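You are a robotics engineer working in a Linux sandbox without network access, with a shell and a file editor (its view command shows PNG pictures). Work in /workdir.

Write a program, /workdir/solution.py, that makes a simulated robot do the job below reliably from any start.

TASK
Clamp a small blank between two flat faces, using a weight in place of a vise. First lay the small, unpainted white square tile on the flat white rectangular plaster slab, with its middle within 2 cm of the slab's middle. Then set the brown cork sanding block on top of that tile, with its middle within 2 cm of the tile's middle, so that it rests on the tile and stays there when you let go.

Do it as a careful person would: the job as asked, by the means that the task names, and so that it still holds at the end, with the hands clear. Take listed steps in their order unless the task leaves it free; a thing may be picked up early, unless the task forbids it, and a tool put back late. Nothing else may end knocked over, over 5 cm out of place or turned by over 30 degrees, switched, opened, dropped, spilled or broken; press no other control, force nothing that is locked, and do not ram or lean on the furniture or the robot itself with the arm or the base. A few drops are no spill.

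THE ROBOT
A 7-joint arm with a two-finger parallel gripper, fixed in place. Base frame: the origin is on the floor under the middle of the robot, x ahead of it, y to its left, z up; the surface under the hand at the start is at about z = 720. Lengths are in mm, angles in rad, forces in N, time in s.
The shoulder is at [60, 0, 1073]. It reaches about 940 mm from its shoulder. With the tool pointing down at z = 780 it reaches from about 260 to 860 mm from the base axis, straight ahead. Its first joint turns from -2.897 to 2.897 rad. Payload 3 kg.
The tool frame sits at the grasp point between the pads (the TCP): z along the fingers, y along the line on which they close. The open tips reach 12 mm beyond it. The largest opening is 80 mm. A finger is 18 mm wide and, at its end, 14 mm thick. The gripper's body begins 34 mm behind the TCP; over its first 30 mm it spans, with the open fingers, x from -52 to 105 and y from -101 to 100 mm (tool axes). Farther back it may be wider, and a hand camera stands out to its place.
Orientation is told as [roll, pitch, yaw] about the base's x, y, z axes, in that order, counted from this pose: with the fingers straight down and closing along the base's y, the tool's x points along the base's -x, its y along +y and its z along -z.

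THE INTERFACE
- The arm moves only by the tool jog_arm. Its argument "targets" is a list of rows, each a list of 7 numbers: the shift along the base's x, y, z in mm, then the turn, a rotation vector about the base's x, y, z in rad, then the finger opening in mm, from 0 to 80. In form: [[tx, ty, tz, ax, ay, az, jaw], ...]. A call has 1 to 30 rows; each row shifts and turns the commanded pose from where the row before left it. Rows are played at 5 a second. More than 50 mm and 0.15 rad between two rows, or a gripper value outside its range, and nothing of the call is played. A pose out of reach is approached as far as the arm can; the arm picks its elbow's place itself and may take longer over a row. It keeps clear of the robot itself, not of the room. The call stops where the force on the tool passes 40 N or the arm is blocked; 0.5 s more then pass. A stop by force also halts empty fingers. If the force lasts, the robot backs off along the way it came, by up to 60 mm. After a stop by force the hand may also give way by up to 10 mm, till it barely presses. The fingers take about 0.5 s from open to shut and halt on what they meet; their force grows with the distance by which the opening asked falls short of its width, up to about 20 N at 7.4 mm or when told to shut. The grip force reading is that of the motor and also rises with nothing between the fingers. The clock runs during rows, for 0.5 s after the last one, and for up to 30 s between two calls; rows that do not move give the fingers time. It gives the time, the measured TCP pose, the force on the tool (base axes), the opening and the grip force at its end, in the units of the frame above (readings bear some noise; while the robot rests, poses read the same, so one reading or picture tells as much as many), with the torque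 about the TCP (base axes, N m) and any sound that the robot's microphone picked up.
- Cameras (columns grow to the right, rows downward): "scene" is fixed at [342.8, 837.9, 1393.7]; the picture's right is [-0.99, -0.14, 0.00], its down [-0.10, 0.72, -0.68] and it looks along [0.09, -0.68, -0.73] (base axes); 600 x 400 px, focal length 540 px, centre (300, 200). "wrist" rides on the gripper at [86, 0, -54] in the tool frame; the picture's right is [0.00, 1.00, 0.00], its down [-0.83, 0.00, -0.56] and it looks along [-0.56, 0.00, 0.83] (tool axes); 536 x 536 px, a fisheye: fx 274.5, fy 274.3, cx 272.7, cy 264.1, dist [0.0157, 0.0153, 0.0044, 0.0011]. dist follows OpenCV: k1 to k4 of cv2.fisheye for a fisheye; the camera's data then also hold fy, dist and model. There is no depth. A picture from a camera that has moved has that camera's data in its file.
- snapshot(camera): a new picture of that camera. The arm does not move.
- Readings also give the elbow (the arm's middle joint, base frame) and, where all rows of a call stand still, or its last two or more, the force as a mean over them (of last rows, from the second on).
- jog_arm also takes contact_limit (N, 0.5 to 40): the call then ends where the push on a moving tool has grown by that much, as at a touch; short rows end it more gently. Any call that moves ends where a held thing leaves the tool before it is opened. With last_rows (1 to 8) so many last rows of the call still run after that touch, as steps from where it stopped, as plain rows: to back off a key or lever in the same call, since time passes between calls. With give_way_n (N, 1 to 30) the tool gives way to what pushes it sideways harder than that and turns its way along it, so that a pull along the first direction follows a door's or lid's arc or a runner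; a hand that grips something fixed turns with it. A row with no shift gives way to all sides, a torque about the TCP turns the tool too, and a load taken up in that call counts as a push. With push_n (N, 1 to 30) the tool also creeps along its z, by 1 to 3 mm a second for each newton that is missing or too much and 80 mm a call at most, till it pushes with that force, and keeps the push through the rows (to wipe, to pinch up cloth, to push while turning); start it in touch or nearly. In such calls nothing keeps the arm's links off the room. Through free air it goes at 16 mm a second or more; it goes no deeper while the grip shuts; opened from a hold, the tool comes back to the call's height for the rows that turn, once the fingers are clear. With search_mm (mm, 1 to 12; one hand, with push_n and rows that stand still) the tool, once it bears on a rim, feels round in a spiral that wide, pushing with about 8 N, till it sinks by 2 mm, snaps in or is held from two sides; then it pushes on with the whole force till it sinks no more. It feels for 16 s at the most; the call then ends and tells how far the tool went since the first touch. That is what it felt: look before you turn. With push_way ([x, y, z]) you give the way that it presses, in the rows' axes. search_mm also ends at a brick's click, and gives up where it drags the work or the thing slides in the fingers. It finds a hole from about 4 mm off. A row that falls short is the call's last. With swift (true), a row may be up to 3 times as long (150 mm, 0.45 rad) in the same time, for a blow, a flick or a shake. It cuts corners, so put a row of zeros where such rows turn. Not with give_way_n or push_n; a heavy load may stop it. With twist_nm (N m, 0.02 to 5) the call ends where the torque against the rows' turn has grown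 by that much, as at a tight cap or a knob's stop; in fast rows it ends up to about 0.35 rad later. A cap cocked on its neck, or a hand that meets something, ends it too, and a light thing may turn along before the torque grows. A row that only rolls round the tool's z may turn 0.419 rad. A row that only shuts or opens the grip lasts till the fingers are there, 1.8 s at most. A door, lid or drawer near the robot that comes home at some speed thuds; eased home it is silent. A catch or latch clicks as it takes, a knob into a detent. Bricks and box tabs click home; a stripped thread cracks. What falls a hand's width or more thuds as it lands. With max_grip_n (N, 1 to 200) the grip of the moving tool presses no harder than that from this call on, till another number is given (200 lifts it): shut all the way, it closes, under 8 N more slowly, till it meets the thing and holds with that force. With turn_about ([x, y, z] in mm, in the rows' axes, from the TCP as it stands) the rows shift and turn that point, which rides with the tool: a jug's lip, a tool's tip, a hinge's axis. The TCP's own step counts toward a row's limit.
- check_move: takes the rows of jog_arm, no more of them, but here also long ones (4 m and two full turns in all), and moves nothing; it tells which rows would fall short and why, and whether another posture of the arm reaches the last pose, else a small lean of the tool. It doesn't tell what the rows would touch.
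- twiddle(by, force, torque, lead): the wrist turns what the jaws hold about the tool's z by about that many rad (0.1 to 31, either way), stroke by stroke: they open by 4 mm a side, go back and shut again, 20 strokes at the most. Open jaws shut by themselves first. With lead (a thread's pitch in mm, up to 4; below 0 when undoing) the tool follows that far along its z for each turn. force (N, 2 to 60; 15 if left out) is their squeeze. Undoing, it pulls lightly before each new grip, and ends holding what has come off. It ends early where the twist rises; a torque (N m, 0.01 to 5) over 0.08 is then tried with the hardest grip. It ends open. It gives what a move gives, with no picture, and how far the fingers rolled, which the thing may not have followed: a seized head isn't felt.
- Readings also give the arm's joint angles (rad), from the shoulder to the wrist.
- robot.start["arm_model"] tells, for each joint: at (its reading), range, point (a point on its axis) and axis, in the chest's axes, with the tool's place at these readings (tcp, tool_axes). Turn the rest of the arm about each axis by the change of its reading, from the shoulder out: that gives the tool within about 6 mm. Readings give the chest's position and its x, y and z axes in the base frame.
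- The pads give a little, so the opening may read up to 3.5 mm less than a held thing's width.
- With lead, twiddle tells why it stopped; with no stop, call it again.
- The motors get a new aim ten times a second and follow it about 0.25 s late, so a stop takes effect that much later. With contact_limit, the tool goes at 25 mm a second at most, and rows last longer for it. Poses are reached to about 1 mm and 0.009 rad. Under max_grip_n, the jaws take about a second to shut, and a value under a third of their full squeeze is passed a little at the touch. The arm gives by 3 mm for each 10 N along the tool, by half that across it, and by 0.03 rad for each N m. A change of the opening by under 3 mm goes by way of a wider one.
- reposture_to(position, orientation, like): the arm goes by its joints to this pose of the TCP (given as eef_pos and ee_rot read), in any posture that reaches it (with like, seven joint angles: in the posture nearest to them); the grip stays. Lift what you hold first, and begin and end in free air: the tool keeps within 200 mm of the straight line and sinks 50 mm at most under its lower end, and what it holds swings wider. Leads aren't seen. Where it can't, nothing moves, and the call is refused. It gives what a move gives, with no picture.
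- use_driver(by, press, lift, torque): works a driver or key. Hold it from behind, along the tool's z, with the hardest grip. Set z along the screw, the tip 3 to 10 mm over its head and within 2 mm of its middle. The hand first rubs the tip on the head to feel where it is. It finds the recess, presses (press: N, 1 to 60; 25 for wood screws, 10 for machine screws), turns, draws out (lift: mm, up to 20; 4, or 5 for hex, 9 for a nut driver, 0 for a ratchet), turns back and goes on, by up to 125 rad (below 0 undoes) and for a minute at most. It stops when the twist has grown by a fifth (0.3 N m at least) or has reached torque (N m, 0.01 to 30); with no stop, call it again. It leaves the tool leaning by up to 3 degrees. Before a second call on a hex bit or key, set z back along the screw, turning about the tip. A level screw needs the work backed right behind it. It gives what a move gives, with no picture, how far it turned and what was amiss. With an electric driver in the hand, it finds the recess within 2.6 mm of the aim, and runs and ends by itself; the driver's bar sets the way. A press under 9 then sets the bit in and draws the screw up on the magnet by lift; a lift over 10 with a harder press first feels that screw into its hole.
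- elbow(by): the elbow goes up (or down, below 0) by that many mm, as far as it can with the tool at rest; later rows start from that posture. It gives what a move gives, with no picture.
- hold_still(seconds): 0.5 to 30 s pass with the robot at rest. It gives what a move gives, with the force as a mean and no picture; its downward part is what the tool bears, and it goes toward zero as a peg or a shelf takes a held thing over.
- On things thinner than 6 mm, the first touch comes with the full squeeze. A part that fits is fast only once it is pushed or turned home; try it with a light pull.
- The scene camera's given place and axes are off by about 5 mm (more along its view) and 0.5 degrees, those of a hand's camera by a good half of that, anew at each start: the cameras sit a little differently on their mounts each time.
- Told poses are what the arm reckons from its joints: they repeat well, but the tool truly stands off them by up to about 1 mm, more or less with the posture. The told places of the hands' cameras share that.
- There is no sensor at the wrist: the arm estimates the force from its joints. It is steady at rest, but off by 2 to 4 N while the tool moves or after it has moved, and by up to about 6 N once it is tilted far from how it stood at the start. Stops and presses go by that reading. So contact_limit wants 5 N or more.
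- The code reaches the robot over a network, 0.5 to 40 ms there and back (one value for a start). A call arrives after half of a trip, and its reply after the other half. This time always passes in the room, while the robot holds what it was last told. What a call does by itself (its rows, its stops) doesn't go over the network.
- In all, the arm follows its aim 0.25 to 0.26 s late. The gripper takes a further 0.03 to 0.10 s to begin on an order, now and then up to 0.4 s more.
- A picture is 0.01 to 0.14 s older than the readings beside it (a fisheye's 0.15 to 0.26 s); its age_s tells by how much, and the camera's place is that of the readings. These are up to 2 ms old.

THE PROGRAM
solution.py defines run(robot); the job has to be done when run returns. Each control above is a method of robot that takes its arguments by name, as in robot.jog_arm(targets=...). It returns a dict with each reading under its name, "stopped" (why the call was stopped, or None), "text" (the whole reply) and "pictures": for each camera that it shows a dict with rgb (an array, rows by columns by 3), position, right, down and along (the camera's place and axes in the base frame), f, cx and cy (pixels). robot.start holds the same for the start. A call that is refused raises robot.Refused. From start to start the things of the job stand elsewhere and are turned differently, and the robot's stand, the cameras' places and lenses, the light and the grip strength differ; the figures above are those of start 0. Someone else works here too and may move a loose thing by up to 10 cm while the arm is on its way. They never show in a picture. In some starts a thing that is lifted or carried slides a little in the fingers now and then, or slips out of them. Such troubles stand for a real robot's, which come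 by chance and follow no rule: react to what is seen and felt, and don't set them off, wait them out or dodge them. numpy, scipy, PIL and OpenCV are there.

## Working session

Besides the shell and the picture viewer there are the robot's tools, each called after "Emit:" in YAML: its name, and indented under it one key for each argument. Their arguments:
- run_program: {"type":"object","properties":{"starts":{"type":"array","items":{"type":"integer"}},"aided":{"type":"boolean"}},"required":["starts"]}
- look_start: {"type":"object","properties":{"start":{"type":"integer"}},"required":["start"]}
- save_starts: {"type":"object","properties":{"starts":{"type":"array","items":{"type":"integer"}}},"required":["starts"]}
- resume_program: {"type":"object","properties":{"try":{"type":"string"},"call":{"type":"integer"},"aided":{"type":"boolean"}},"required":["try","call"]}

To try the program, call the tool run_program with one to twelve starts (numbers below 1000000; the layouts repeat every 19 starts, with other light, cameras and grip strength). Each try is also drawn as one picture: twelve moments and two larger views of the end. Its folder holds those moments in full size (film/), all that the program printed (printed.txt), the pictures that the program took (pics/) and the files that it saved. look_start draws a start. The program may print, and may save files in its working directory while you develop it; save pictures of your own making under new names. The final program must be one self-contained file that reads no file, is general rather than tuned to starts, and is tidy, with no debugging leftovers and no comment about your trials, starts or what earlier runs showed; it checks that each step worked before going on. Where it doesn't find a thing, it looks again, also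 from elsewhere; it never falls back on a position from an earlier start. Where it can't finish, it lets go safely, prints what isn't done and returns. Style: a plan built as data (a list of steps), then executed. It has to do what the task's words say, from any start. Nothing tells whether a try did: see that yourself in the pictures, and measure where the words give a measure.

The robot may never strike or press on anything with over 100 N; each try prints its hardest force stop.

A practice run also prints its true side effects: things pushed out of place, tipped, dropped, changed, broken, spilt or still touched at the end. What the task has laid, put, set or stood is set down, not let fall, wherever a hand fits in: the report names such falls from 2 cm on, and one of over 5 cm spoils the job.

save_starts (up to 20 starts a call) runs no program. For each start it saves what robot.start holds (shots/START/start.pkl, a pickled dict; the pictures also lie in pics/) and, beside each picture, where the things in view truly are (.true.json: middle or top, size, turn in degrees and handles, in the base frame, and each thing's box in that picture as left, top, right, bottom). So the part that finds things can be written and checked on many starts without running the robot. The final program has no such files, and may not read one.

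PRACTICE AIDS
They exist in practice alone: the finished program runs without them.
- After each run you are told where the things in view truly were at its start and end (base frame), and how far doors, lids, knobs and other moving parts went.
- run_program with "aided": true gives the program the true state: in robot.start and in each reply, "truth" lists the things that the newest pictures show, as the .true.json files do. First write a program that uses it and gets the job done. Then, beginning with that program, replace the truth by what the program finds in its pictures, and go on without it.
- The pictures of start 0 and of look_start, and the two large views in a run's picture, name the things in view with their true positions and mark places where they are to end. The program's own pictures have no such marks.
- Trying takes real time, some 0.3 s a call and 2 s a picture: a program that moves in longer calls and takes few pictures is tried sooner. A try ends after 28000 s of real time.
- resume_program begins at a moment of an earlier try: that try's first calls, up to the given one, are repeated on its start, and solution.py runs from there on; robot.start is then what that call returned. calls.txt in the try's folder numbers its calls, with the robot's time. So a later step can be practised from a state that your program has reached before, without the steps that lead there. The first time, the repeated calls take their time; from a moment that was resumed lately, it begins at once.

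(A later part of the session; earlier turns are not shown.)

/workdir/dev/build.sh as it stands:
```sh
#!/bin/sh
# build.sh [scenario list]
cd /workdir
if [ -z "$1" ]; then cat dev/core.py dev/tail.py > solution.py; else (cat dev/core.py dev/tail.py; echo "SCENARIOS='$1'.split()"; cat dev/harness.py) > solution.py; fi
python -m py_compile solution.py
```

View /workdir/runs/017_start124/film.png

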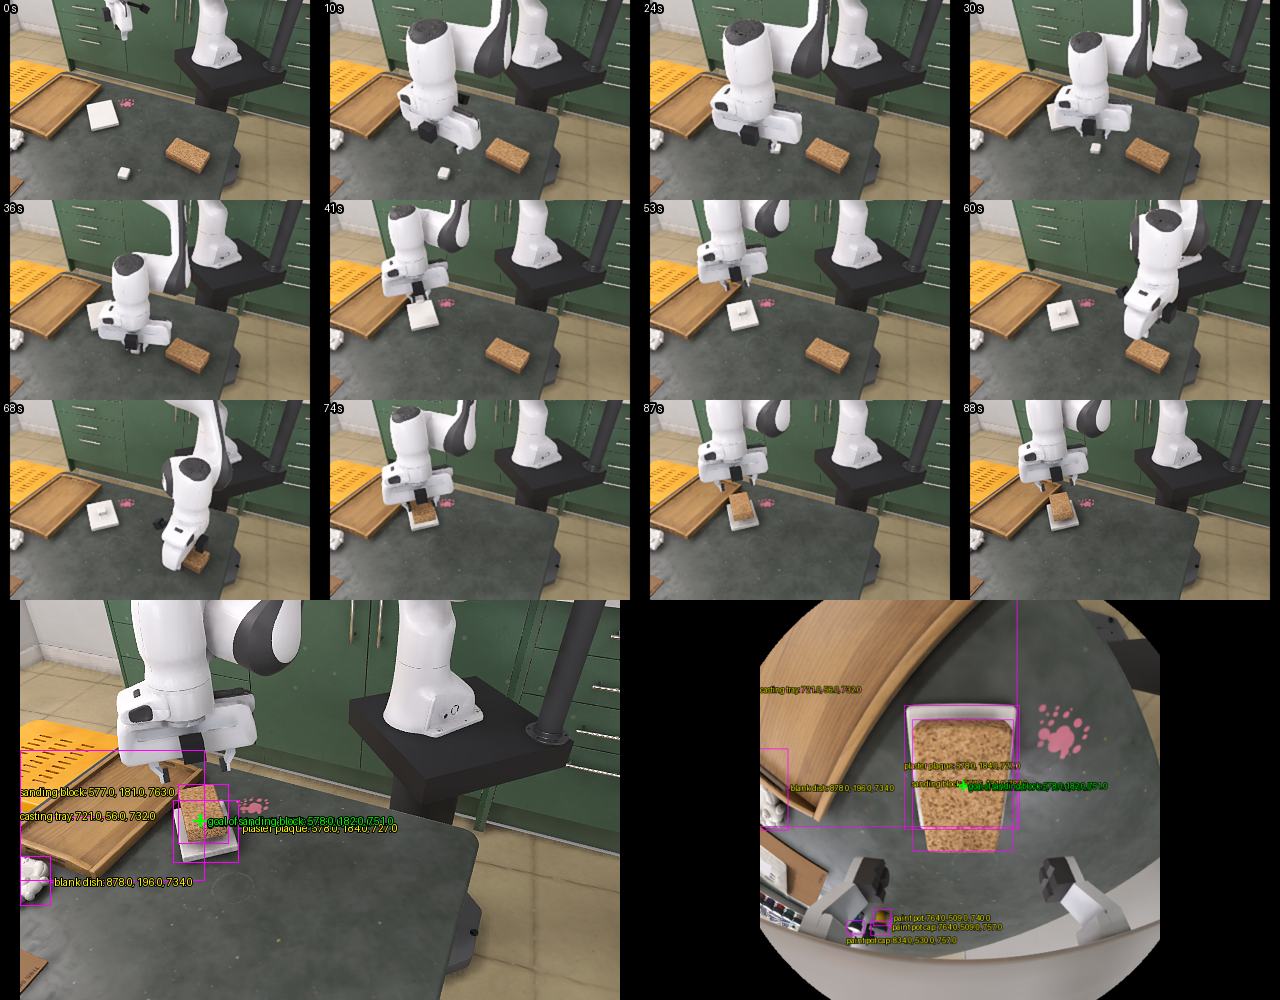

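Emit:
run_program:
  starts: [133,135,136,137,138,139,140,158,177,150,169,196]

```text
start 133: the program ran to its end; ended at 108 s after 62 calls; force stops 0; side effects: none; picture: runs/018_start133/film.png
truly, at the start (base frame, mm): blank tile middle [680.0, 281.0, 727.0], turned -138.0 degrees; plaster plaque middle [549.0, 448.0, 727.0], turned 38.0 degrees; sanding block middle [373.0, 305.0, 735.0], turned 125.0 degrees
truly, at the end (base frame, mm): plaster plaque middle [549.0, 448.0, 727.0], turned 38.0 degrees; sanding block middle [550.0, 446.0, 763.0], turned -142.0 degrees; paint pot cap middle [693.0, 509.0, 757.0], turned 45.0 degrees; paint pot middle [693.0, 509.0, 740.0], turned 45.0 degrees; paint pot cap middle [764.0, 530.0, 757.0], turned 75.0 degrees; paint pot middle [764.0, 530.0, 740.0], turned 75.0 degrees; paint pot cap middle [764.0, 608.0, 757.0], turned 105.0 degrees; paint pot middle [764.0, 608.0, 740.0], turned 105.0 degrees; flattened carton middle [917.0, 383.0, 722.0], turned 45.0 degrees; casting tray middle [651.0, 57.0, 732.0], turned 45.0 degrees
The tile rests on the slab, 4 mm from its middle.
Could not pick up the block: it slipped out of the fingers.
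The block rests on the tile, 3 mm from its middle.
Done: the tile is clamped between the slab and the block.

start 135: the program ran to its end; ended at 91 s after 57 calls; force stops 0; side effects: none; picture: runs/018_start135/film.png
truly, at the start (base frame, mm): blank tile middle [404.0, -148.0, 727.0], turned -87.0 degrees; plaster plaque middle [645.0, -67.0, 727.0], turned -112.0 degrees; sanding block middle [510.0, -157.0, 735.0], turned 80.0 degrees; casting tray middle [450.0, -470.0, 732.0], turned 0.0 degrees; blank dish middle [659.0, -482.0, 734.0], turned 6.0 degrees
truly, at the end (base frame, mm): plaster plaque middle [645.0, -67.0, 727.0], turned -112.0 degrees; sanding block middle [651.0, -71.0, 763.0], turned 68.0 degrees; paint pot cap middle [800.0, -180.0, 757.0], turned 0.0 degrees; paint pot middle [800.0, -180.0, 740.0], turned 0.0 degrees; paint pot cap middle [865.0, -215.0, 757.0], turned 30.0 degrees; paint pot middle [865.0, -215.0, 740.0], turned 30.0 degrees; paint pot cap middle [920.0, -160.0, 757.0], turned 60.0 degrees; paint pot middle [920.0, -160.0, 740.0], turned 60.0 degrees; paint pot cap middle [990.0, -200.0, 757.0], turned 90.0 degrees; paint pot middle [990.0, -200.0, 740.0], turned 90.0 degrees; blank dish middle [659.0, -482.0, 734.0], turned 6.0 degrees; flattened carton middle [869.0, -428.0, 722.0], turned 0.0 degrees
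Could not pick up the tile: the fingers closed to 0 mm, not on the tile's sides.
The tile rests on the slab, 7 mm from its middle.
The block rests on the tile, 2 mm from its middle.
Done: the tile is clamped between the slab and the block.

start 136: the program ran to its end; ended at 82 s after 47 calls; force stops 0; side effects: none; picture: runs/018_start136/film.png
truly, at the start (base frame, mm): blank tile middle [511.0, 71.0, 727.0], turned 171.0 degrees; plaster plaque middle [723.0, 311.0, 727.0], turned 60.0 degrees; sanding block middle [443.0, 289.0, 735.0], turned 125.0 degrees
truly, at the end (base frame, mm): plaster plaque middle [723.0, 311.0, 727.0], turned 60.0 degrees; sanding block middle [721.0, 312.0, 763.0], turned 135.0 degrees; paint pot cap middle [764.0, 438.0, 757.0], turned 45.0 degrees; paint pot middle [764.0, 438.0, 740.0], turned 45.0 degrees; paint pot cap middle [834.0, 460.0, 757.0], turned 75.0 degrees; paint pot middle [834.0, 460.0, 740.0], turned 75.0 degrees; blank dish middle [878.0, 125.0, 734.0], turned 51.0 degrees; paint pot cap middle [834.0, 537.0, 757.0], turned 105.0 degrees; paint pot middle [834.0, 537.0, 740.0], turned 105.0 degrees; flattened carton middle [988.0, 312.0, 722.0], turned 45.0 degrees; paint pot cap middle [912.0, 559.0, 757.0], turned 135.0 degrees; newspaper middle [1025.0, 323.0, 726.0], its own corners [[991.0, 215.0, 724.0], [1136.0, 338.0, 722.0], [1056.0, 433.0, 729.0], [938.0, 287.0, 756.0]], 94% lying open; paint pot middle [912.0, 559.0, 740.0], turned 135.0 degrees; tissue middle [1038.0, 315.0, 725.0], its own corners [[1017.0, 275.0, 725.0], [1081.0, 331.0, 724.0], [1059.0, 355.0, 725.0], [996.0, 300.0, 725.0]], 100% lying open; casting tray middle [721.0, -14.0, 732.0], turned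 45.0 degrees; glue bottle cap middle [1025.0, 514.0, 802.0], turned -165.0 degrees
The tile rests on the slab, 1 mm from its middle.
The block rests on the tile, 1 mm from its middle.
Done: the tile is clamped between the slab and the block.

start 137: the program ran to its end; ended at 118 s after 72 calls; force stops 0; side effects: none; picture: runs/018_start137/film.png
truly, at the start (base frame, mm): blank tile middle [439.0, 224.0, 727.0], turned 33.0 degrees; plaster plaque middle [555.0, 351.0, 727.0], turned -118.0 degrees; sanding block middle [514.0, 518.0, 735.0], turned 125.0 degrees; casting tray middle [651.0, 57.0, 732.0], turned 45.0 degrees; blank dish middle [807.0, 196.0, 734.0], turned 51.0 degrees
truly, at the end (base frame, mm): plaster plaque middle [555.0, 351.0, 727.0], turned -118.0 degrees; sanding block middle [553.0, 350.0, 763.0], turned 63.0 degrees; paint pot cap middle [693.0, 509.0, 757.0], turned 45.0 degrees; paint pot middle [693.0, 509.0, 740.0], turned 45.0 degrees; paint pot cap middle [764.0, 530.0, 757.0], turned 75.0 degrees; paint pot middle [764.0, 530.0, 740.0], turned 75.0 degrees; blank dish middle [807.0, 196.0, 734.0], turned 51.0 degrees; casting tray middle [651.0, 57.0, 732.0], turned 45.0 degrees; paint pot cap middle [764.0, 608.0, 757.0], turned 105.0 degrees; paint pot middle [764.0, 608.0, 740.0], turned 105.0 degrees; flattened carton middle [917.0, 383.0, 722.0], turned 45.0 degrees; paint pot cap middle [841.0, 629.0, 757.0], turned 135.0 degrees; paint pot middle [841.0, 629.0, 740.0], turned 135.0 degrees; newspaper middle [954.0, 394.0, 726.0], its own corners [[921.0, 286.0, 724.0], [1066.0, 409.0, 722.0], [985.0, 504.0, 729.0], [868.0, 358.0, 756.0]], 94% lying open
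Could not pick up the tile: the fingers closed to 0 mm, not on the tile's sides.
The tile rests on the slab, 0 mm from its middle.
Could not pick up the block: it slipped out of the fingers.
The block rests on the tile, 4 mm from its middle.
Done: the tile is clamped between the slab and the block.

start 138: the program ran to its end; ended at 94 s after 57 calls; force stops 0; side effects: none; picture: runs/018_start138/film.png
truly, at the start (base frame, mm): blank tile middle [608.0, 206.0, 727.0], turned 117.0 degrees; plaster plaque middle [387.0, 296.0, 727.0], turned -163.0 degrees; sanding block middle [415.0, 78.0, 735.0], turned 125.0 degrees; casting tray middle [651.0, 57.0, 732.0], turned 45.0 degrees
truly, at the end (base frame, mm): plaster plaque middle [388.0, 296.0, 727.0], turned -163.0 degrees; sanding block middle [386.0, 298.0, 763.0], turned -163.0 degrees; casting tray middle [651.0, 57.0, 732.0], turned 45.0 degrees; blank dish middle [807.0, 196.0, 734.0], turned 51.0 degrees
Could not pick up the tile: the fingers closed to 0 mm, not on the tile's sides.
The tile rests on the slab, 4 mm from its middle.
The block rests on the tile, 1 mm from its middle.
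Done: the tile is clamped between the slab and the block.

start 139: the program ran to its end; ended at 86 s after 47 calls; force stops 0; side effects: none; picture: runs/018_start139/film.png
truly, at the start (base frame, mm): blank tile middle [296.0, 768.0, 727.0], turned 95.0 degrees; plaster plaque middle [117.0, 773.0, 727.0], turned -17.0 degrees; sanding block middle [331.0, 428.0, 735.0], turned 170.0 degrees; casting tray middle [520.0, 450.0, 732.0], turned 90.0 degrees
truly, at the end (base frame, mm): plaster plaque middle [117.0, 773.0, 727.0], turned -17.0 degrees; sanding block middle [117.0, 773.0, 763.0], turned 163.0 degrees; paint pot cap middle [230.0, 800.0, 757.0], turned 90.0 degrees; paint pot middle [230.0, 800.0, 740.0], turned 90.0 degrees; paint pot cap middle [265.0, 865.0, 757.0], turned 120.0 degrees; paint pot cap middle [210.0, 920.0, 757.0], turned 150.0 degrees; paint pot middle [265.0, 865.0, 740.0], turned 120.0 degrees; paint pot middle [210.0, 920.0, 740.0], turned 150.0 degrees; paint pot cap middle [250.0, 990.0, 757.0], turned 180.0 degrees; paint pot middle [250.0, 990.0, 740.0], turned -180.0 degrees; flattened carton middle [478.0, 869.0, 722.0], turned 90.0 degrees; newspaper middle [496.0, 903.0, 726.0], its own corners [[549.0, 803.0, 724.0], [565.0, 992.0, 722.0], [441.0, 1003.0, 729.0], [460.0, 817.0, 756.0]], 94% lying open; tissue middle [511.0, 907.0, 725.0], its own corners [[524.0, 864.0, 725.0], [530.0, 948.0, 724.0], [498.0, 950.0, 725.0], [492.0, 866.0, 725.0]], 100% lying open; blank dish middle [532.0, 659.0, 734.0], turned 96.0 degrees
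The tile rests on the slab, 2 mm from its middle.
The block rests on the tile, 1 mm from its middle.
Done: the tile is clamped between the slab and the block.

start 140: the program ran to its end; ended at 102 s after 57 calls; force stops 0; side effects: none; picture: runs/018_start140/film.png
truly, at the start (base frame, mm): blank tile middle [555.0, 428.0, 727.0], turned 137.0 degrees; plaster plaque middle [588.0, 605.0, 727.0], turned -129.0 degrees; sanding block middle [401.0, 491.0, 735.0], turned 125.0 degrees; casting tray middle [651.0, 56.0, 732.0], turned 45.0 degrees; blank dish middle [807.0, 196.0, 734.0], turned 51.0 degrees; paint pot cap middle [693.0, 509.0, 757.0], turned 45.0 degrees
truly, at the end (base frame, mm): plaster plaque middle [588.0, 605.0, 727.0], turned -129.0 degrees; sanding block middle [589.0, 603.0, 763.0], turned -129.0 degrees; paint pot cap middle [693.0, 509.0, 757.0], turned 45.0 degrees; paint pot middle [693.0, 509.0, 740.0], turned 45.0 degrees; paint pot cap middle [764.0, 530.0, 757.0], turned 75.0 degrees; paint pot cap middle [764.0, 608.0, 757.0], turned 105.0 degrees; paint pot middle [764.0, 530.0, 740.0], turned 75.0 degrees; paint pot middle [764.0, 608.0, 740.0], turned 105.0 degrees; flattened carton middle [917.0, 382.0, 722.0], turned 45.0 degrees; newspaper middle [954.0, 394.0, 726.0], its own corners [[921.0, 286.0, 724.0], [1066.0, 408.0, 722.0], [985.0, 503.0, 729.0], [868.0, 358.0, 756.0]], 94% lying open
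Could not pick up the tile: the fingers closed to 0 mm, not on the tile's sides.
The tile rests on the slab, 2 mm from its middle.
The block rests on the tile, 0 mm from its middle.
Done: the tile is clamped between the slab and the block.

start 158: the program ran to its end; ended at 101 s after 57 calls; force stops 0; side effects: none; picture: runs/018_start158/film.png
truly, at the start (base frame, mm): blank tile middle [296.0, 768.0, 727.0], turned 95.0 degrees; plaster plaque middle [117.0, 773.0, 727.0], turned -17.0 degrees; sanding block middle [331.0, 428.0, 735.0], turned 170.0 degrees; paint pot cap middle [230.0, 800.0, 757.0], turned 90.0 degrees; paint pot middle [230.0, 800.0, 740.0], turned 90.0 degrees; paint pot cap middle [265.0, 865.0, 757.0], turned 120.0 degrees
truly, at the end (base frame, mm): plaster plaque middle [117.0, 773.0, 727.0], turned -17.0 degrees; sanding block middle [121.0, 771.0, 763.0], turned 163.0 degrees; paint pot cap middle [230.0, 800.0, 757.0], turned 90.0 degrees; paint pot middle [230.0, 800.0, 740.0], turned 90.0 degrees; paint pot cap middle [265.0, 865.0, 757.0], turned 120.0 degrees; paint pot cap middle [210.0, 920.0, 757.0], turned 150.0 degrees; paint pot middle [265.0, 865.0, 740.0], turned 120.0 degrees; paint pot middle [210.0, 920.0, 740.0], turned 150.0 degrees; paint pot cap middle [250.0, 990.0, 757.0], turned -180.0 degrees; paint pot middle [250.0, 990.0, 740.0], turned -180.0 degrees; flattened carton middle [478.0, 869.0, 722.0], turned 90.0 degrees; blank dish middle [532.0, 659.0, 734.0], turned 96.0 degrees
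Could not pick up the tile: the fingers closed to 0 mm, not on the tile's sides.
The tile rests on the slab, 5 mm from its middle.
The block rests on the tile, 1 mm from its middle.
Done: the tile is clamped between the slab and the block.

start 177: the program ran to its end; ended at 146 s after 78 calls; force stops 0; side effects: none; picture: runs/018_start177/film.png
truly, at the start (base frame, mm): blank tile middle [296.0, 768.0, 727.0], turned 95.0 degrees; plaster plaque middle [117.0, 773.0, 727.0], turned -17.0 degrees; sanding block middle [331.0, 428.0, 735.0], turned 170.0 degrees; casting tray middle [520.0, 450.0, 732.0], turned 90.0 degrees
truly, at the end (base frame, mm): plaster plaque middle [117.0, 773.0, 727.0], turned -17.0 degrees; sanding block middle [116.0, 774.0, 763.0], turned 164.0 degrees; paint pot cap middle [230.0, 800.0, 757.0], turned 90.0 degrees; paint pot middle [230.0, 800.0, 740.0], turned 90.0 degrees; paint pot cap middle [265.0, 865.0, 757.0], turned 120.0 degrees; paint pot cap middle [210.0, 920.0, 757.0], turned 150.0 degrees; paint pot middle [265.0, 865.0, 740.0], turned 120.0 degrees; paint pot middle [210.0, 920.0, 740.0], turned 150.0 degrees; paint pot cap middle [250.0, 990.0, 757.0], turned -180.0 degrees; paint pot middle [250.0, 990.0, 740.0], turned -180.0 degrees; glue bottle cap middle [361.0, 1039.0, 802.0], turned -120.0 degrees; glue bottle middle [361.0, 1039.0, 761.0], turned -120.0 degrees; flattened carton middle [478.0, 869.0, 722.0], turned 90.0 degrees; newspaper middle [496.0, 903.0, 726.0], its own corners [[548.0, 803.0, 724.0], [564.0, 993.0, 722.0], [440.0, 1003.0, 729.0], [460.0, 817.0, 756.0]], 94% lying open; tissue middle [511.0, 907.0, 725.0], its own corners [[524.0, 864.0, 725.0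], [529.0, 948.0, 724.0], [498.0, 951.0, 725.0], [492.0, 866.0, 725.0]], 100% lying open; blank dish middle [532.0, 659.0, 734.0], turned 96.0 degrees
Could not pick up the tile: it slipped out of the fingers.
The tile rests on the slab, 1 mm from its middle.
Could not pick up the block: the fingers met something on the way down to the block.
The block rests on the tile, 3 mm from its middle.
Done: the tile is clamped between the slab and the block.

start 150: the program ran to its end; ended at 1199 s after 696 calls; force stops 0; side effects: none; picture: runs/018_start150/film.png
truly, at the start (base frame, mm): blank tile middle [832.0, 225.0, 727.0], turned 93.0 degrees; plaster plaque middle [660.0, 308.0, 727.0], turned -144.0 degrees; sanding block middle [555.0, 503.0, 735.0], turned 125.0 degrees
truly, at the end (base frame, mm): plaster plaque middle [661.0, 309.0, 727.0], turned -144.0 degrees; sanding block middle [667.0, 312.0, 763.0], turned -144.0 degrees; paint pot cap middle [799.0, 474.0, 757.0], turned 45.0 degrees; paint pot middle [799.0, 474.0, 740.0], turned 45.0 degrees; paint pot cap middle [870.0, 495.0, 757.0], turned 75.0 degrees; paint pot middle [870.0, 495.0, 740.0], turned 75.0 degrees; blank dish middle [913.0, 160.0, 734.0], turned 51.0 degrees; casting tray middle [757.0, 21.0, 732.0], turned 45.0 degrees; paint pot cap middle [870.0, 573.0, 757.0], turned 105.0 degrees; paint pot middle [870.0, 573.0, 740.0], turned 105.0 degrees; flattened carton middle [1023.0, 347.0, 722.0], turned 45.0 degrees; paint pot cap middle [948.0, 594.0, 757.0], turned 135.0 degrees; newspaper middle [1060.0, 359.0, 726.0], its own corners [[1027.0, 251.0, 724.0], [1172.0, 373.0, 722.0], [1091.0, 468.0, 729.0], [974.0, 323.0, 756.0]], 94% lying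 open; paint pot middle [948.0, 594.0, 740.0], turned 135.0 degrees
Could not pick up the tile: the fingers closed to 0 mm, not on the tile's sides.
The tile rests on the slab, 1 mm from its middle.
Could not set the block on the tile: the block found no seat on the tile.
Could not set the block on the tile: the block found no seat on the tile.
Could not set the block on the tile: the block found no seat on the tile.
Could not pick up the block: it slipped out of the fingers.
Could not set the block on the tile: the block found no seat on the tile.
Could not set the block on the tile: the block found no seat on the tile.
Could not set the block on the tile: the block found no seat on the tile.
Could not set the block on the tile: the block found no seat on the tile.
Could not set the block on the tile: it slipped out of the fingers.
Could not set the block on the tile: the block found no seat on the tile.
Could not pick up the block: it slipped out of the fingers.
Could not pick up the block: it slipped out of the fingers.
Could not set the block on the tile: the block found no seat on the tile.
Could not set the block on the tile: the tile is no longer in the middle of the slab.
Could not check the tile: the tile does not rest on the middle of the slab.
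The tile rests on the slab, 6 mm from its middle.
Could not set the block on the tile: the block found no seat on the tile.
Could not pick up the block: it slipped out of the fingers.
The block rests on the tile, 7 mm from its middle.
Done: the tile is clamped between the slab and the block.

start 169: the program ran to its end; ended at 85 s after 47 calls; force stops 0; side effects: none; picture: runs/018_start169/film.png
truly, at the start (base frame, mm): blank tile middle [832.0, 225.0, 727.0], turned 93.0 degrees; plaster plaque middle [661.0, 308.0, 727.0], turned -144.0 degrees; sanding block middle [555.0, 503.0, 735.0], turned 125.0 degrees; casting tray middle [757.0, 21.0, 732.0], turned 45.0 degrees; paint pot cap middle [799.0, 474.0, 757.0], turned 45.0 degrees
truly, at the end (base frame, mm): plaster plaque middle [661.0, 308.0, 727.0], turned -144.0 degrees; sanding block middle [660.0, 310.0, 763.0], turned 36.0 degrees; paint pot cap middle [799.0, 474.0, 757.0], turned 45.0 degrees; paint pot middle [799.0, 474.0, 740.0], turned 45.0 degrees; paint pot cap middle [870.0, 495.0, 757.0], turned 75.0 degrees; paint pot middle [870.0, 495.0, 740.0], turned 75.0 degrees; blank dish middle [913.0, 160.0, 734.0], turned 51.0 degrees; casting tray middle [757.0, 21.0, 732.0], turned 45.0 degrees; paint pot cap middle [870.0, 573.0, 757.0], turned 105.0 degrees; paint pot middle [870.0, 573.0, 740.0], turned 105.0 degrees; flattened carton middle [1023.0, 347.0, 722.0], turned 45.0 degrees; paint pot cap middle [948.0, 594.0, 757.0], turned 135.0 degrees; paint pot middle [948.0, 594.0, 740.0], turned 135.0 degrees; newspaper middle [1060.0, 358.0, 726.0], its own corners [[1027.0, 250.0, 724.0], [1172.0, 373.0, 722.0], [1091.0, 468.0, 729.0], [974.0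, 322.0, 756.0]], 94% lying open; tissue middle [1073.0, 350.0, 725.0], its own corners [[1052.0, 311.0, 725.0], [1116.0, 366.0, 724.0], [1095.0, 390.0, 725.0], [1031.0, 335.0, 725.0]], 100% lying open
The tile rests on the slab, 2 mm from its middle.
The block rests on the tile, 0 mm from its middle.
Done: the tile is clamped between the slab and the block.

start 196: the program ran to its end; ended at 44 s after 24 calls; force stops 0; side effects: none; picture: runs/018_start196/film.png
truly, at the start (base frame, mm): blank tile middle [296.0, 768.0, 727.0], turned 95.0 degrees; plaster plaque middle [117.0, 773.0, 727.0], turned -17.0 degrees; sanding block middle [331.0, 428.0, 735.0], turned 170.0 degrees; paint pot cap middle [230.0, 800.0, 757.0], turned 90.0 degrees
truly, at the end (base frame, mm): blank tile middle [317.0, 843.0, 727.0], turned 91.0 degrees; plaster plaque middle [117.0, 773.0, 727.0], turned -17.0 degrees; sanding block middle [331.0, 428.0, 735.0], turned 170.0 degrees; paint pot cap middle [230.0, 800.0, 757.0], turned 90.0 degrees; paint pot middle [230.0, 800.0, 740.0], turned 90.0 degrees; paint pot cap middle [265.0, 865.0, 757.0], turned 120.0 degrees; paint pot middle [265.0, 865.0, 740.0], turned 120.0 degrees; paint pot cap middle [210.0, 920.0, 757.0], turned 150.0 degrees; paint pot middle [210.0, 920.0, 740.0], turned 150.0 degrees; flattened carton middle [478.0, 869.0, 722.0], turned 90.0 degrees; paint pot cap middle [250.0, 990.0, 757.0], turned -180.0 degrees; paint pot middle [250.0, 990.0, 740.0], turned -180.0 degrees; newspaper middle [496.0, 903.0, 726.0], its own corners [[548.0, 803.0, 724.0], [564.0, 993.0, 722.0], [440.0, 1003.0, 729.0], [460.0, 817.0, 756.0]], 94% lying open; tissue middle [511.0, 907.0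, 725.0], its own corners [[524.0, 864.0, 725.0], [529.0, 948.0, 724.0], [498.0, 951.0, 725.0], [492.0, 866.0, 725.0]], 100% lying open; glue bottle cap middle [361.0, 1039.0, 802.0], turned -120.0 degrees; glue bottle middle [361.0, 1039.0, 761.0], turned -120.0 degrees
Could not pick up the tile: the fingers closed to 0 mm, not on the tile's sides.
Could not pick up the tile: no grasp of the tile is within reach.
Could not pick up the tile: no grasp of the tile is within reach.
Could not pick up the tile: no grasp of the tile is within reach.
Not done: pick up the tile; lay the tile on the slab; check the tile; pick up the block; set the block on the tile; check the block.
```

View /workdir/runs/018_start150/film.png

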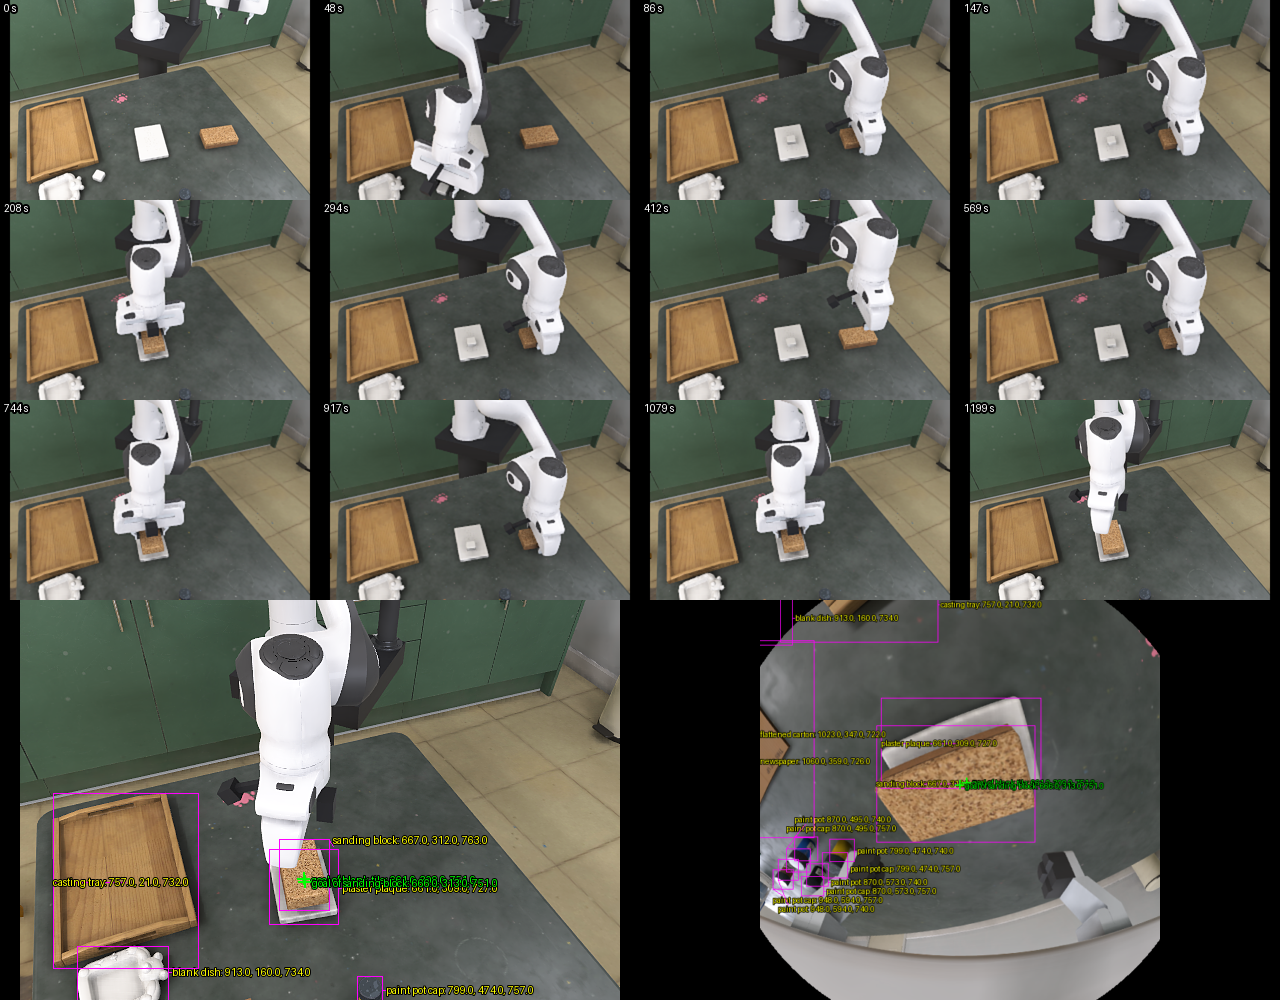

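```bash
cd /workdir && ls runs/018_start150 runs/018_start150/pics | head -40; sed -n 36,75p runs/018_start150/calls.txt
```

```text
runs/018_start150:
calls.txt
film
film.png
pics
printed.txt
solution.py

runs/018_start150/pics:
000_scene.json
000_scene.png
000_wrist.json
000_wrist.png
003_wrist.json
003_wrist.png
005_wrist.json
005_wrist.png
009_wrist.json
009_wrist.png
018_wrist.json
018_wrist.png
021_wrist.json
021_wrist.png
023_wrist.json
023_wrist.png
028_wrist.json
028_wrist.png
032_wrist.json
032_wrist.png
038_wrist.json
038_wrist.png
044_wrist.json
044_wrist.png
046_wrist.json
046_wrist.png
049_wrist.json
049_wrist.png
052_wrist.json
052_wrist.png
057_wrist.json
36 68.8 s jog_arm
37 68.8 s snapshot
38 74.0 s jog_arm
39 74.0 s snapshot
40 79.9 s jog_arm
41 79.9 s snapshot
42 81.7 s jog_arm
43 85.6 s jog_arm
44 86.9 s jog_arm
45 87.0 s snapshot
46 88.3 s jog_arm
47 92.8 s jog_arm
48 92.8 s snapshot
49 95.1 s jog_arm
50 96.0 s jog_arm
51 99.7 s jog_arm
52 100.8 s jog_arm
53 100.8 s snapshot
54 102.0 s jog_arm
55 103.3 s jog_arm
56 103.3 s snapshot
57 105.6 s jog_arm
58 106.5 s jog_arm
59 110.7 s jog_arm
60 112.2 s jog_arm
61 112.2 s snapshot
62 113.4 s jog_arm
63 114.7 s jog_arm
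64 114.7 s snapshot
65 117.0 s jog_arm
66 118.0 s jog_arm
67 121.9 s jog_arm
68 123.1 s jog_arm
69 123.1 s snapshot
70 124.3 s jog_arm
71 125.7 s jog_arm
72 125.7 s snapshot
73 127.9 s jog_arm
74 128.8 s jog_arm
75 132.5 s jog_arm
```

```bash
cd /workdir && sh dev/build.sh && ls runs/018_start150/pics | grep png | head -40 | tr '\n' ' '; cat runs/018_start150/pics/052_wrist.json
```

```text
000_scene.png 000_wrist.png 003_wrist.png 005_wrist.png 009_wrist.png 018_wrist.png 021_wrist.png 023_wrist.png 028_wrist.png 032_wrist.png 038_wrist.png 044_wrist.png 046_wrist.png 049_wrist.png 052_wrist.png 057_wrist.png 061_wrist.png 067_wrist.png 070_wrist.png 077_wrist.png 080_wrist.png 086_wrist.png 089_wrist.png 095_wrist.png 106_wrist.png 108_wrist.png 113_wrist.png 117_wrist.png 122_wrist.png 126_wrist.png 132_wrist.png 135_wrist.png 141_wrist.png 144_wrist.png 150_wrist.png 160_wrist.png 162_wrist.png 167_wrist.png 170_wrist.png 176_wrist.png {"position": [610.8, 440.1, 894.0], "right": [-0.8205, -0.5716, 0.0066], "down": [-0.4683, 0.6788, 0.5657], "along": [-0.3279, 0.461, -0.8246], "f": 274.5, "cx": 272.7, "cy": 264.1, "fy": 274.3, "dist": [0.0157, 0.0153, 0.0044, 0.0011], "model": "fisheye", "age_s": 0.24}
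```

Emit:
resume_program:
  try: "018_start150"
  call: 37
  aided: true

```text
start 150: the program ran to its end; ended at 178 s after 63 calls; force stops 0; side effects: none; picture: runs/019_start150/film.png
truly, at the start (base frame, mm): blank tile middle [832.0, 225.0, 727.0], turned 93.0 degrees; plaster plaque middle [660.0, 308.0, 727.0], turned -144.0 degrees; sanding block middle [555.0, 503.0, 735.0], turned 125.0 degrees
truly, at the end (base frame, mm): plaster plaque middle [660.0, 308.0, 727.0], turned -144.0 degrees; sanding block middle [661.0, 312.0, 763.0], turned 36.0 degrees; paint pot cap middle [799.0, 474.0, 757.0], turned 45.0 degrees; paint pot middle [799.0, 474.0, 740.0], turned 45.0 degrees; paint pot cap middle [870.0, 495.0, 757.0], turned 75.0 degrees; paint pot middle [870.0, 495.0, 740.0], turned 75.0 degrees; blank dish middle [913.0, 160.0, 734.0], turned 51.0 degrees; casting tray middle [757.0, 21.0, 732.0], turned 45.0 degrees; paint pot cap middle [870.0, 573.0, 757.0], turned 105.0 degrees; paint pot middle [870.0, 573.0, 740.0], turned 105.0 degrees; flattened carton middle [1023.0, 347.0, 722.0], turned 45.0 degrees; paint pot cap middle [948.0, 594.0, 757.0], turned 135.0 degrees; paint pot middle [948.0, 594.0, 740.0], turned 135.0 degrees; newspaper middle [1060.0, 359.0, 726.0], its own corners [[1027.0, 251.0, 724.0], [1172.0, 373.0, 722.0], [1091.0, 468.0, 729.0], [974.0, 323.0, 756.0]], 94% lying open
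The tile rests on the slab, 8 mm from its middle.
The block rests on the tile, 7 mm from its middle.
Done: the tile is clamped between the slab and the block.
```

```bash
cd /workdir && cut -c1-230 runs/019_start150/trace.txt | sed -n 18,110p | awk '!/measure_held/ || (c++%3==0)'
```

```text
    see slab: [668.9 303.1 728. ] y36 t0.1 s1.00 v1.00 c0.62 err [ 8.9 -4.9  1. ] -0.1 truetilt 0
    see tile: [668.5 307.1 740.5] y36 t0.0 s1.00 v1.00 c0.12 err [ 7.5 -3.9 -0.5] 1.2 truetilt 0
  #9 t90.8 pick/move/follow rows4 [668.7, 307.7, 790.7] [0.008, 0.005, 2.201] w45.6 F[-1.3, -0.5, 3.0] q4,6,7 [1.63, 0.749, -1.531]  
  #10 t94.2 pick/lower/follow rows14 [668.6, 306.8, 748.0] [-0.002, -0.002, 2.201] w45.6 F[-0.4, 0.3, -0.7] q4,6,7 [1.606, 0.679, -1.524]  
  #11 t95.5 pick/close/follow rows3 [668.5, 306.7, 747.9] [-0.002, -0.002, 2.201] w27.2 F[-0.4, 0.8, -0.5] q4,6,7 [1.606, 0.679, -1.524]  
  #12 snap wrist pick/look/snapshot
  #13 t96.8 pick/rise/move/follow rows4 [668.6, 306.3, 799.3] [-0.002, -0.002, 2.201] w27.2 F[-1.7, -0.2, 0.5] q4,6,7 [1.648, 0.744, -1.536]  
  #14 t98.1 place/aim/carry/move/follow rows4 [632.6, 353.6, 807.0] [-0.002, -0.002, 2.203] w27.2 F[-0.6, -0.1, 1.0] q4,6,7 [1.693, 0.737, -1.442]  
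  #15 snap wrist place/aim/lies_flat/look/snapshot
    see slab: [666.4 305.1 727.6] y36 t0.0 s1.00 v1.00 c0.68 err [ 6.4 -2.9  0.6] -0.1 truetilt 0
  #16 t99.8 place/move/follow rows4 [666.0, 303.8, 798.8] [-0.002, -0.002, 2.194] w27.2 F[-1.9, 1.2, 0.1] q4,6,7 [1.663, 0.737, -1.527]  
  #17 t100.9 place/move/follow rows3 [666.3, 305.6, 768.0] [-0.002, 0.0, 2.194] w27.2 F[-1.0, -0.3, 0.6] q4,6,7 [1.637, 0.698, -1.515]  
  #18 t104.8 place/lower/follow rows21 [666.8, 304.0, 747.9] [-0.002, -0.005, 2.201] w27.2 F[-2.2, -0.2, 3.2] q4,6,7 [1.618, 0.675, -1.524] STOP stopped in row 17: the force on the tool changed by as much as was asked; the command
  #19 t106.1 place/lower/follow rows7 [667.1, 305.1, 748.0] [-0.002, -0.005, 2.201] w27.2 F[-2.9, -0.2, 2.7] q4,6,7 [1.614, 0.677, -1.522] STOP stopped in row 4: the force on the tool changed by as much as was asked; the commanded
  #20 snap wrist place/seated/look/snapshot
    fit slab_unmoved slab: moved [ 0.5 -0.9 -0.4] inhand [ -0.6   0.7 -20.8] [-90.1  -0.3   0.1] s1.00 v0.71 c0.55 err [ 6.9 -3.7  0.2] 0.0 truetilt 0
  #21 t107.5 place/let_go/open/follow rows3 [666.3, 304.5, 748.2] [-0.002, -0.005, 2.201] w46.2 F[-2.2, -0.1, 1.6] q4,6,7 [1.62, 0.674, -1.522]  
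  #22 t109.2 place/let_go/rise/move/follow rows6 [666.8, 305.0, 849.4] [-0.002, -0.005, 2.201] w46.2 F[-0.4, -1.7, 0.9] q4,6,7 [1.676, 0.813, -1.55]  
  #24 t111.6 check/find/confirm/hover/move/follow rows2 [665.9, 305.0, 850.2] [0.0, 0.002, 2.201] w46.2 F[-0.5, -2.0, 1.0] q4,6,7 [1.681, 0.815, -1.543]  
  #25 snap wrist check/find/confirm/look/snapshot
    see slab: [668.8 302.5 727.9] y36 t0.1 s1.00 v1.00 c0.60 err [ 8.8 -5.5  0.9] -0.1 truetilt 0
  #26 t112.8 check/find/confirm/hover/move/follow rows2 [666.6, 305.6, 850.3] [0.0, 0.002, 2.201] w46.2 F[-0.9, -1.7, 1.2] q4,6,7 [1.676, 0.817, -1.543]  
  #27 snap wrist check/find/confirm/look/snapshot
    fit slab_unmoved slab: moved [ 0.2  0.3 -0. ] inhand [  -3.4   -0.2 -122.4] [-90.3   0.3   0. ] s1.00 v1.00 c0.59 err [ 8.9 -5.2  0.9] -0.1 truetilt 0
    see tile: [668.9 308.5 740.2] y35 t0.0 s1.00 v1.00 c0.11 err [ 6.9 -3.5 -0.8] -1.5 truetilt 0
  #28 t117.8 check/find/confirm/hover/move/follow rows16 [669.0, 308.5, 849.9] [-0.002, 0.0, 1.0] w46.2 F[-2.5, 1.2, 1.6] q4,6,7 [1.665, 0.799, -0.456]  
  #29 snap wrist check/find/confirm/look/snapshot
    fit slab_unmoved slab: moved [-9.  -0.7 -0.3] inhand [ -10.6    4.4 -122.3] [-21.3   0.2   0. ] s1.00 v1.00 c0.65 err [-0.2 -6.2  0.6] -0.0 truetilt 0
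    see tile: [661.6 306.  740.9] y37 t0.0 s1.00 v1.00 c0.10 err [-0.4 -6.  -0.1] -0.2 truetilt 0
The tile rests on the slab, 8 mm from its middle.
    see block: [551.2 498.7 735.3] y125 t0.0 s1.00 v1.00 c0.45 err [-3.8 -4.3  0.3] -0.1 truetilt 0
  #30 t125.7 pick/approach/find/confirm/hover/move/follow rows12 [551.4, 498.6, 849.7] [0.0, -0.002, 1.321] w46.2 F[-0.4, -0.1, 1.8] q4,6,7 [1.574, 0.845, -0.403]  
  #31 snap wrist pick/approach/find/confirm/look/snapshot
    see block: [557.2 495.2 735.7] y124 t1.1 s1.00 v1.00 c0.47 err [ 2.2 -7.8  0.7] -0.6 truetilt 0 | [557.3 495.3 735.6] y124 t0.9 s1.00 v1.00 c0.46 | EDGE[545.7 488.1 760.6] y123 t9.7 s0.77 v1.00 c0.38
  #32 t130.4 pick/approach/find/confirm/hover/move/follow rows16 [557.3, 494.9, 850.0] [0.0, 0.0, 2.51] w46.2 F[-1.3, 0.8, 1.0] q4,6,7 [1.555, 0.888, -1.494]  
  #33 snap wrist pick/approach/find/confirm/look/snapshot
    see block: [564.5 500.2 736.4] y125 t1.1 s1.00 v1.00 c0.45 err [ 9.5 -2.8  1.4] -0.3 truetilt 0 | [564.5 500.2 736.5] y125 t1.1 s1.00 v1.00 c0.45
    grasp block polar [710.42   0.78 740.     1.4    0.     0.  ] stretch 635 crowd [0.13, 0.0, 0.13, 0.0]
  #34 t133.0 pick/approach/move/follow rows5 [565.1, 500.0, 839.9] [0.002, -0.002, 2.182] w80.1 F[-2.2, -0.4, 2.3] q4,6,7 [1.504, 0.887, -1.201]  
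  #35 snap wrist pick/approach/lies_flat/look/snapshot
    see block: [563.3 497.5 735.5] y125 t0.8 s1.00 v1.00 c0.44 err [ 8.3 -5.5  0.5] -0.4 truetilt 0 | [563.3 497.5 735.5] y125 t0.7 s1.00 v1.00 c0.44
  #36 t135.3 pick/move/follow rows4 [562.8, 498.3, 789.9] [0.002, -0.002, 2.174] w80.1 F[-2.5, -0.1, 1.7] q4,6,7 [1.496, 0.813, -1.18]  
  #37 t139.3 pick/lower/follow rows17 [563.6, 497.1, 740.6] [-0.002, 0.007, 2.174] w80.1 F[-2.7, -0.2, 1.5] q4,6,7 [1.454, 0.752, -1.166]  
  #38 t140.6 pick/close/follow rows3 [563.6, 497.1, 740.5] [-0.002, 0.007, 2.174] w61.6 F[-2.7, 0.1, 1.4] q4,6,7 [1.452, 0.754, -1.166]  
  #39 snap wrist pick/look/snapshot
    fit measure_held block: moved [ 0.4  3.2 -0.5] inhand [ 3.  -2.2 -6. ] [ 0.2 -0.   0.1] s1.00 v0.69 c0.38 err [ 5.7 -4.2 -0.5] -0.3 truetilt 0
  #40 t142.2 pick/rise/move/follow rows5 [563.1, 496.7, 806.4] [0.0, 0.007, 2.174] w61.6 F[-2.5, -0.1, 0.3] q4,6,7 [1.513, 0.829, -1.178]  
  #41 t146.7 place/aim/carry/move/follow rows20 [708.7, 342.5, 814.1] [-0.003, -0.002, 0.63] w61.6 F[-1.0, -0.2, 1.5] q4,6,7 [1.374, 0.869, -0.103]  
  #42 snap wrist place/aim/lies_flat/look/snapshot
    fit measure_held block: moved [ 2.1  2.1 -0.9] inhand [ 5.9 -1.7 -6.9] [-0.1 -0.2  0.2] s0.97 v0.69 c0.44 err [-1.5 -3.4 -1.7] 0.0 truetilt 0
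    fit slab_unmoved slab: moved [-11.2   0.8  -0.3] inhand [-64.6  -1.3 -86.4] [-0.3  0.3  0.1] s1.00 v0.49 c0.61 err [-2.4 -4.7  0.6] -0.2 truetilt 0
    see slab: 
    see tile: [659.1 306.7 741.1] y35 t0.0 s1.00 v1.00 c0.16 err [-2.9 -5.3  0.1] -1.6 truetilt 0
  #43 t150.0 place/move/follow rows5 [653.4, 305.0, 806.9] [0.002, -0.038, 0.623] w61.6 F[-1.1, 2.4, 2.4] q4,6,7 [1.763, 0.635, -0.105]  
  #44 t150.9 place/move/follow rows2 [653.3, 304.6, 789.4] [0.0, -0.045, 0.623] w61.6 F[-0.2, -0.1, 3.1] q4,6,7 [1.759, 0.599, -0.103]  
  #45 t154.9 place/lower/follow rows20 [653.9, 304.5, 769.2] [0.002, -0.035, 0.623] w61.6 F[-0.6, -1.5, 3.1] q4,6,7 [1.733, 0.586, -0.101] STOP stopped in row 18: the force on the tool changed by as much as was asked; the commande
  #46 t156.2 place/lower/follow rows7 [653.5, 304.3, 769.2] [0.0, -0.043, 0.623] w61.6 F[-0.7, -0.5, 3.3] q4,6,7 [1.742, 0.572, -0.101] STOP stopped in row 4: the force on the tool changed by as much as was asked; the commanded po
  #47 snap wrist place/seated/look/snapshot
    fit measure_held block: moved [ 0.2 -0.2  0.3] inhand [ 5.5 -1.8 -7. ] [0.3 0.  1. ] s0.99 v0.70 c0.46 err [-1.7 -3.8 -1.5] -0.0 truetilt 3
    fit slab_unmoved slab: moved [-10.9   1.3  -0.9] inhand [  1.5  -2.9 -42.3] [0.5 0.2 2.4] s1.00 v0.41 c0.29 err [-2.1 -4.1 -0. ] 0.2 truetilt 0
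  #48 t157.4 place/aim/carry/rise/move/follow rows3 [653.1, 304.2, 807.5] [0.0, -0.043, 0.623] w61.6 F[-1.8, 0.7, 0.2] q4,6,7 [1.772, 0.625, -0.103]  
  #49 t158.7 place/aim/carry/move/follow rows4 [703.5, 340.6, 815.5] [-0.004, -0.019, 0.623] w61.6 F[-1.0, 0.4, -0.3] q4,6,7 [1.429, 0.827, -0.093]  
  #50 snap wrist place/aim/lies_flat/look/snapshot
    fit measure_held block: moved [ 0.3  0.2 -0. ] inhand [ 5.9 -1.8 -7. ] [-0.1 -0.1  0.3] s0.95 v0.69 c0.44 err [-1.5 -4.4 -1.4] -0.4 truetilt 1
    fit slab_unmoved slab: moved [-10.8   2.   -0.8] inhand [-59.6  -2.4 -87.3] [0.1 0.4 1.1] s1.00 v0.70 c0.63 err [-2.  -3.4  0.1] -0.2 truetilt 0
    see slab: [657.9 304.5 726.7] y36 t0.0 s1.00 v0.70 c0.63 err [-2.1 -3.5 -0.3] -0.2 truetilt 0
    see tile: [659.6 308.1 742. ] y37 t0.0 s0.96 v1.00 c0.13 err [-2.4 -3.9  1. ] 0.1 truetilt 0
  #51 t161.8 place/move/follow rows4 [654.2, 306.1, 806.8] [0.005, -0.021, 0.623] w61.6 F[0.0, 0.1, 0.0] q4,6,7 [1.74, 0.667, -0.103]  
  #52 t162.7 place/move/follow rows2 [653.6, 306.0, 789.5] [-0.005, -0.017, 0.623] w61.6 F[-0.3, -0.4, 1.3] q4,6,7 [1.731, 0.644, -0.093]  
  #53 t166.6 place/lower/follow rows20 [654.6, 306.4, 769.4] [0.004, -0.019, 0.623] w61.6 F[-0.6, -0.3, 3.0] q4,6,7 [1.712, 0.616, -0.098] STOP stopped in row 17: the force on the tool changed by as much as was asked; the commande
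  #54 t167.9 place/lower/follow rows7 [654.3, 306.2, 769.3] [0.004, -0.019, 0.623] w61.6 F[-1.0, -0.7, 2.9] q4,6,7 [1.714, 0.616, -0.098] STOP stopped in row 4: the force on the tool changed by as much as was asked; the commanded 
  #55 snap wrist place/seated/look/snapshot
    fit measure_held block: moved [-0.6 -0.3  0.3] inhand [ 5.1 -1.5 -6.9] [0.3 0.2 1.3] s0.97 v0.70 c0.44 err [-2.6 -4.  -1.5] 0.0 truetilt 1
    fit slab_unmoved slab: moved [-0.3 -0.9  0.3] inhand [  0.4  -4.1 -42.2] [ 0.2 -0.2  1.1] s0.90 v0.41 c0.31 err [-2.4 -4.3  0.1] -0.1 truetilt 0
  #56 t169.5 place/let_go/open/follow rows3 [653.3, 305.8, 769.0] [0.004, -0.019, 0.623] w79.5 F[-0.9, -1.4, 2.8] q4,6,7 [1.719, 0.614, -0.098]  
  #57 t171.1 place/let_go/rise/move/follow rows5 [652.7, 306.0, 849.0] [0.005, -0.017, 0.624] w79.5 F[-0.5, -0.1, 1.7] q4,6,7 [1.759, 0.735, -0.103]  
  #59 t173.5 check/find/confirm/hover/move/follow rows2 [659.7, 308.1, 850.2] [-0.002, -0.003, 0.614] w79.5 F[-1.2, 0.9, 0.7] q4,6,7 [1.71, 0.775, -0.093]  
  #60 snap wrist check/find/confirm/look/snapshot
    see block: [658.5 307.2 762.8] y36 t0.3 s1.00 v1.00 c0.45 err [-2.5 -4.8 -0.2] -0.3 truetilt 0 | [658.6 307.2 762.8] y36 t0.2 s1.00 v1.00 c0.45
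  #61 t178.3 check/find/confirm/hover/move/follow rows16 [659.3, 307.3, 850.2] [-0.003, 0.005, 1.819] w79.5 F[-1.0, 1.6, 1.6] q4,6,7 [1.707, 0.796, -1.173]  
  #62 snap wrist check/find/confirm/look/snapshot
    see block: [666.3 305.7 763.5] y36 t0.5 s1.00 v1.00 c0.48 err [ 5.3 -6.3  0.5] -0.4 truetilt 0 | [666.3 305.7 763.5] y36 t0.6 s1.00 v1.00 c0.47 | EDGE[664.2 309.  756.4] y36 t23.2 s0.77 v1.00 c0.16
The block rests on the tile, 7 mm from its middle.
```

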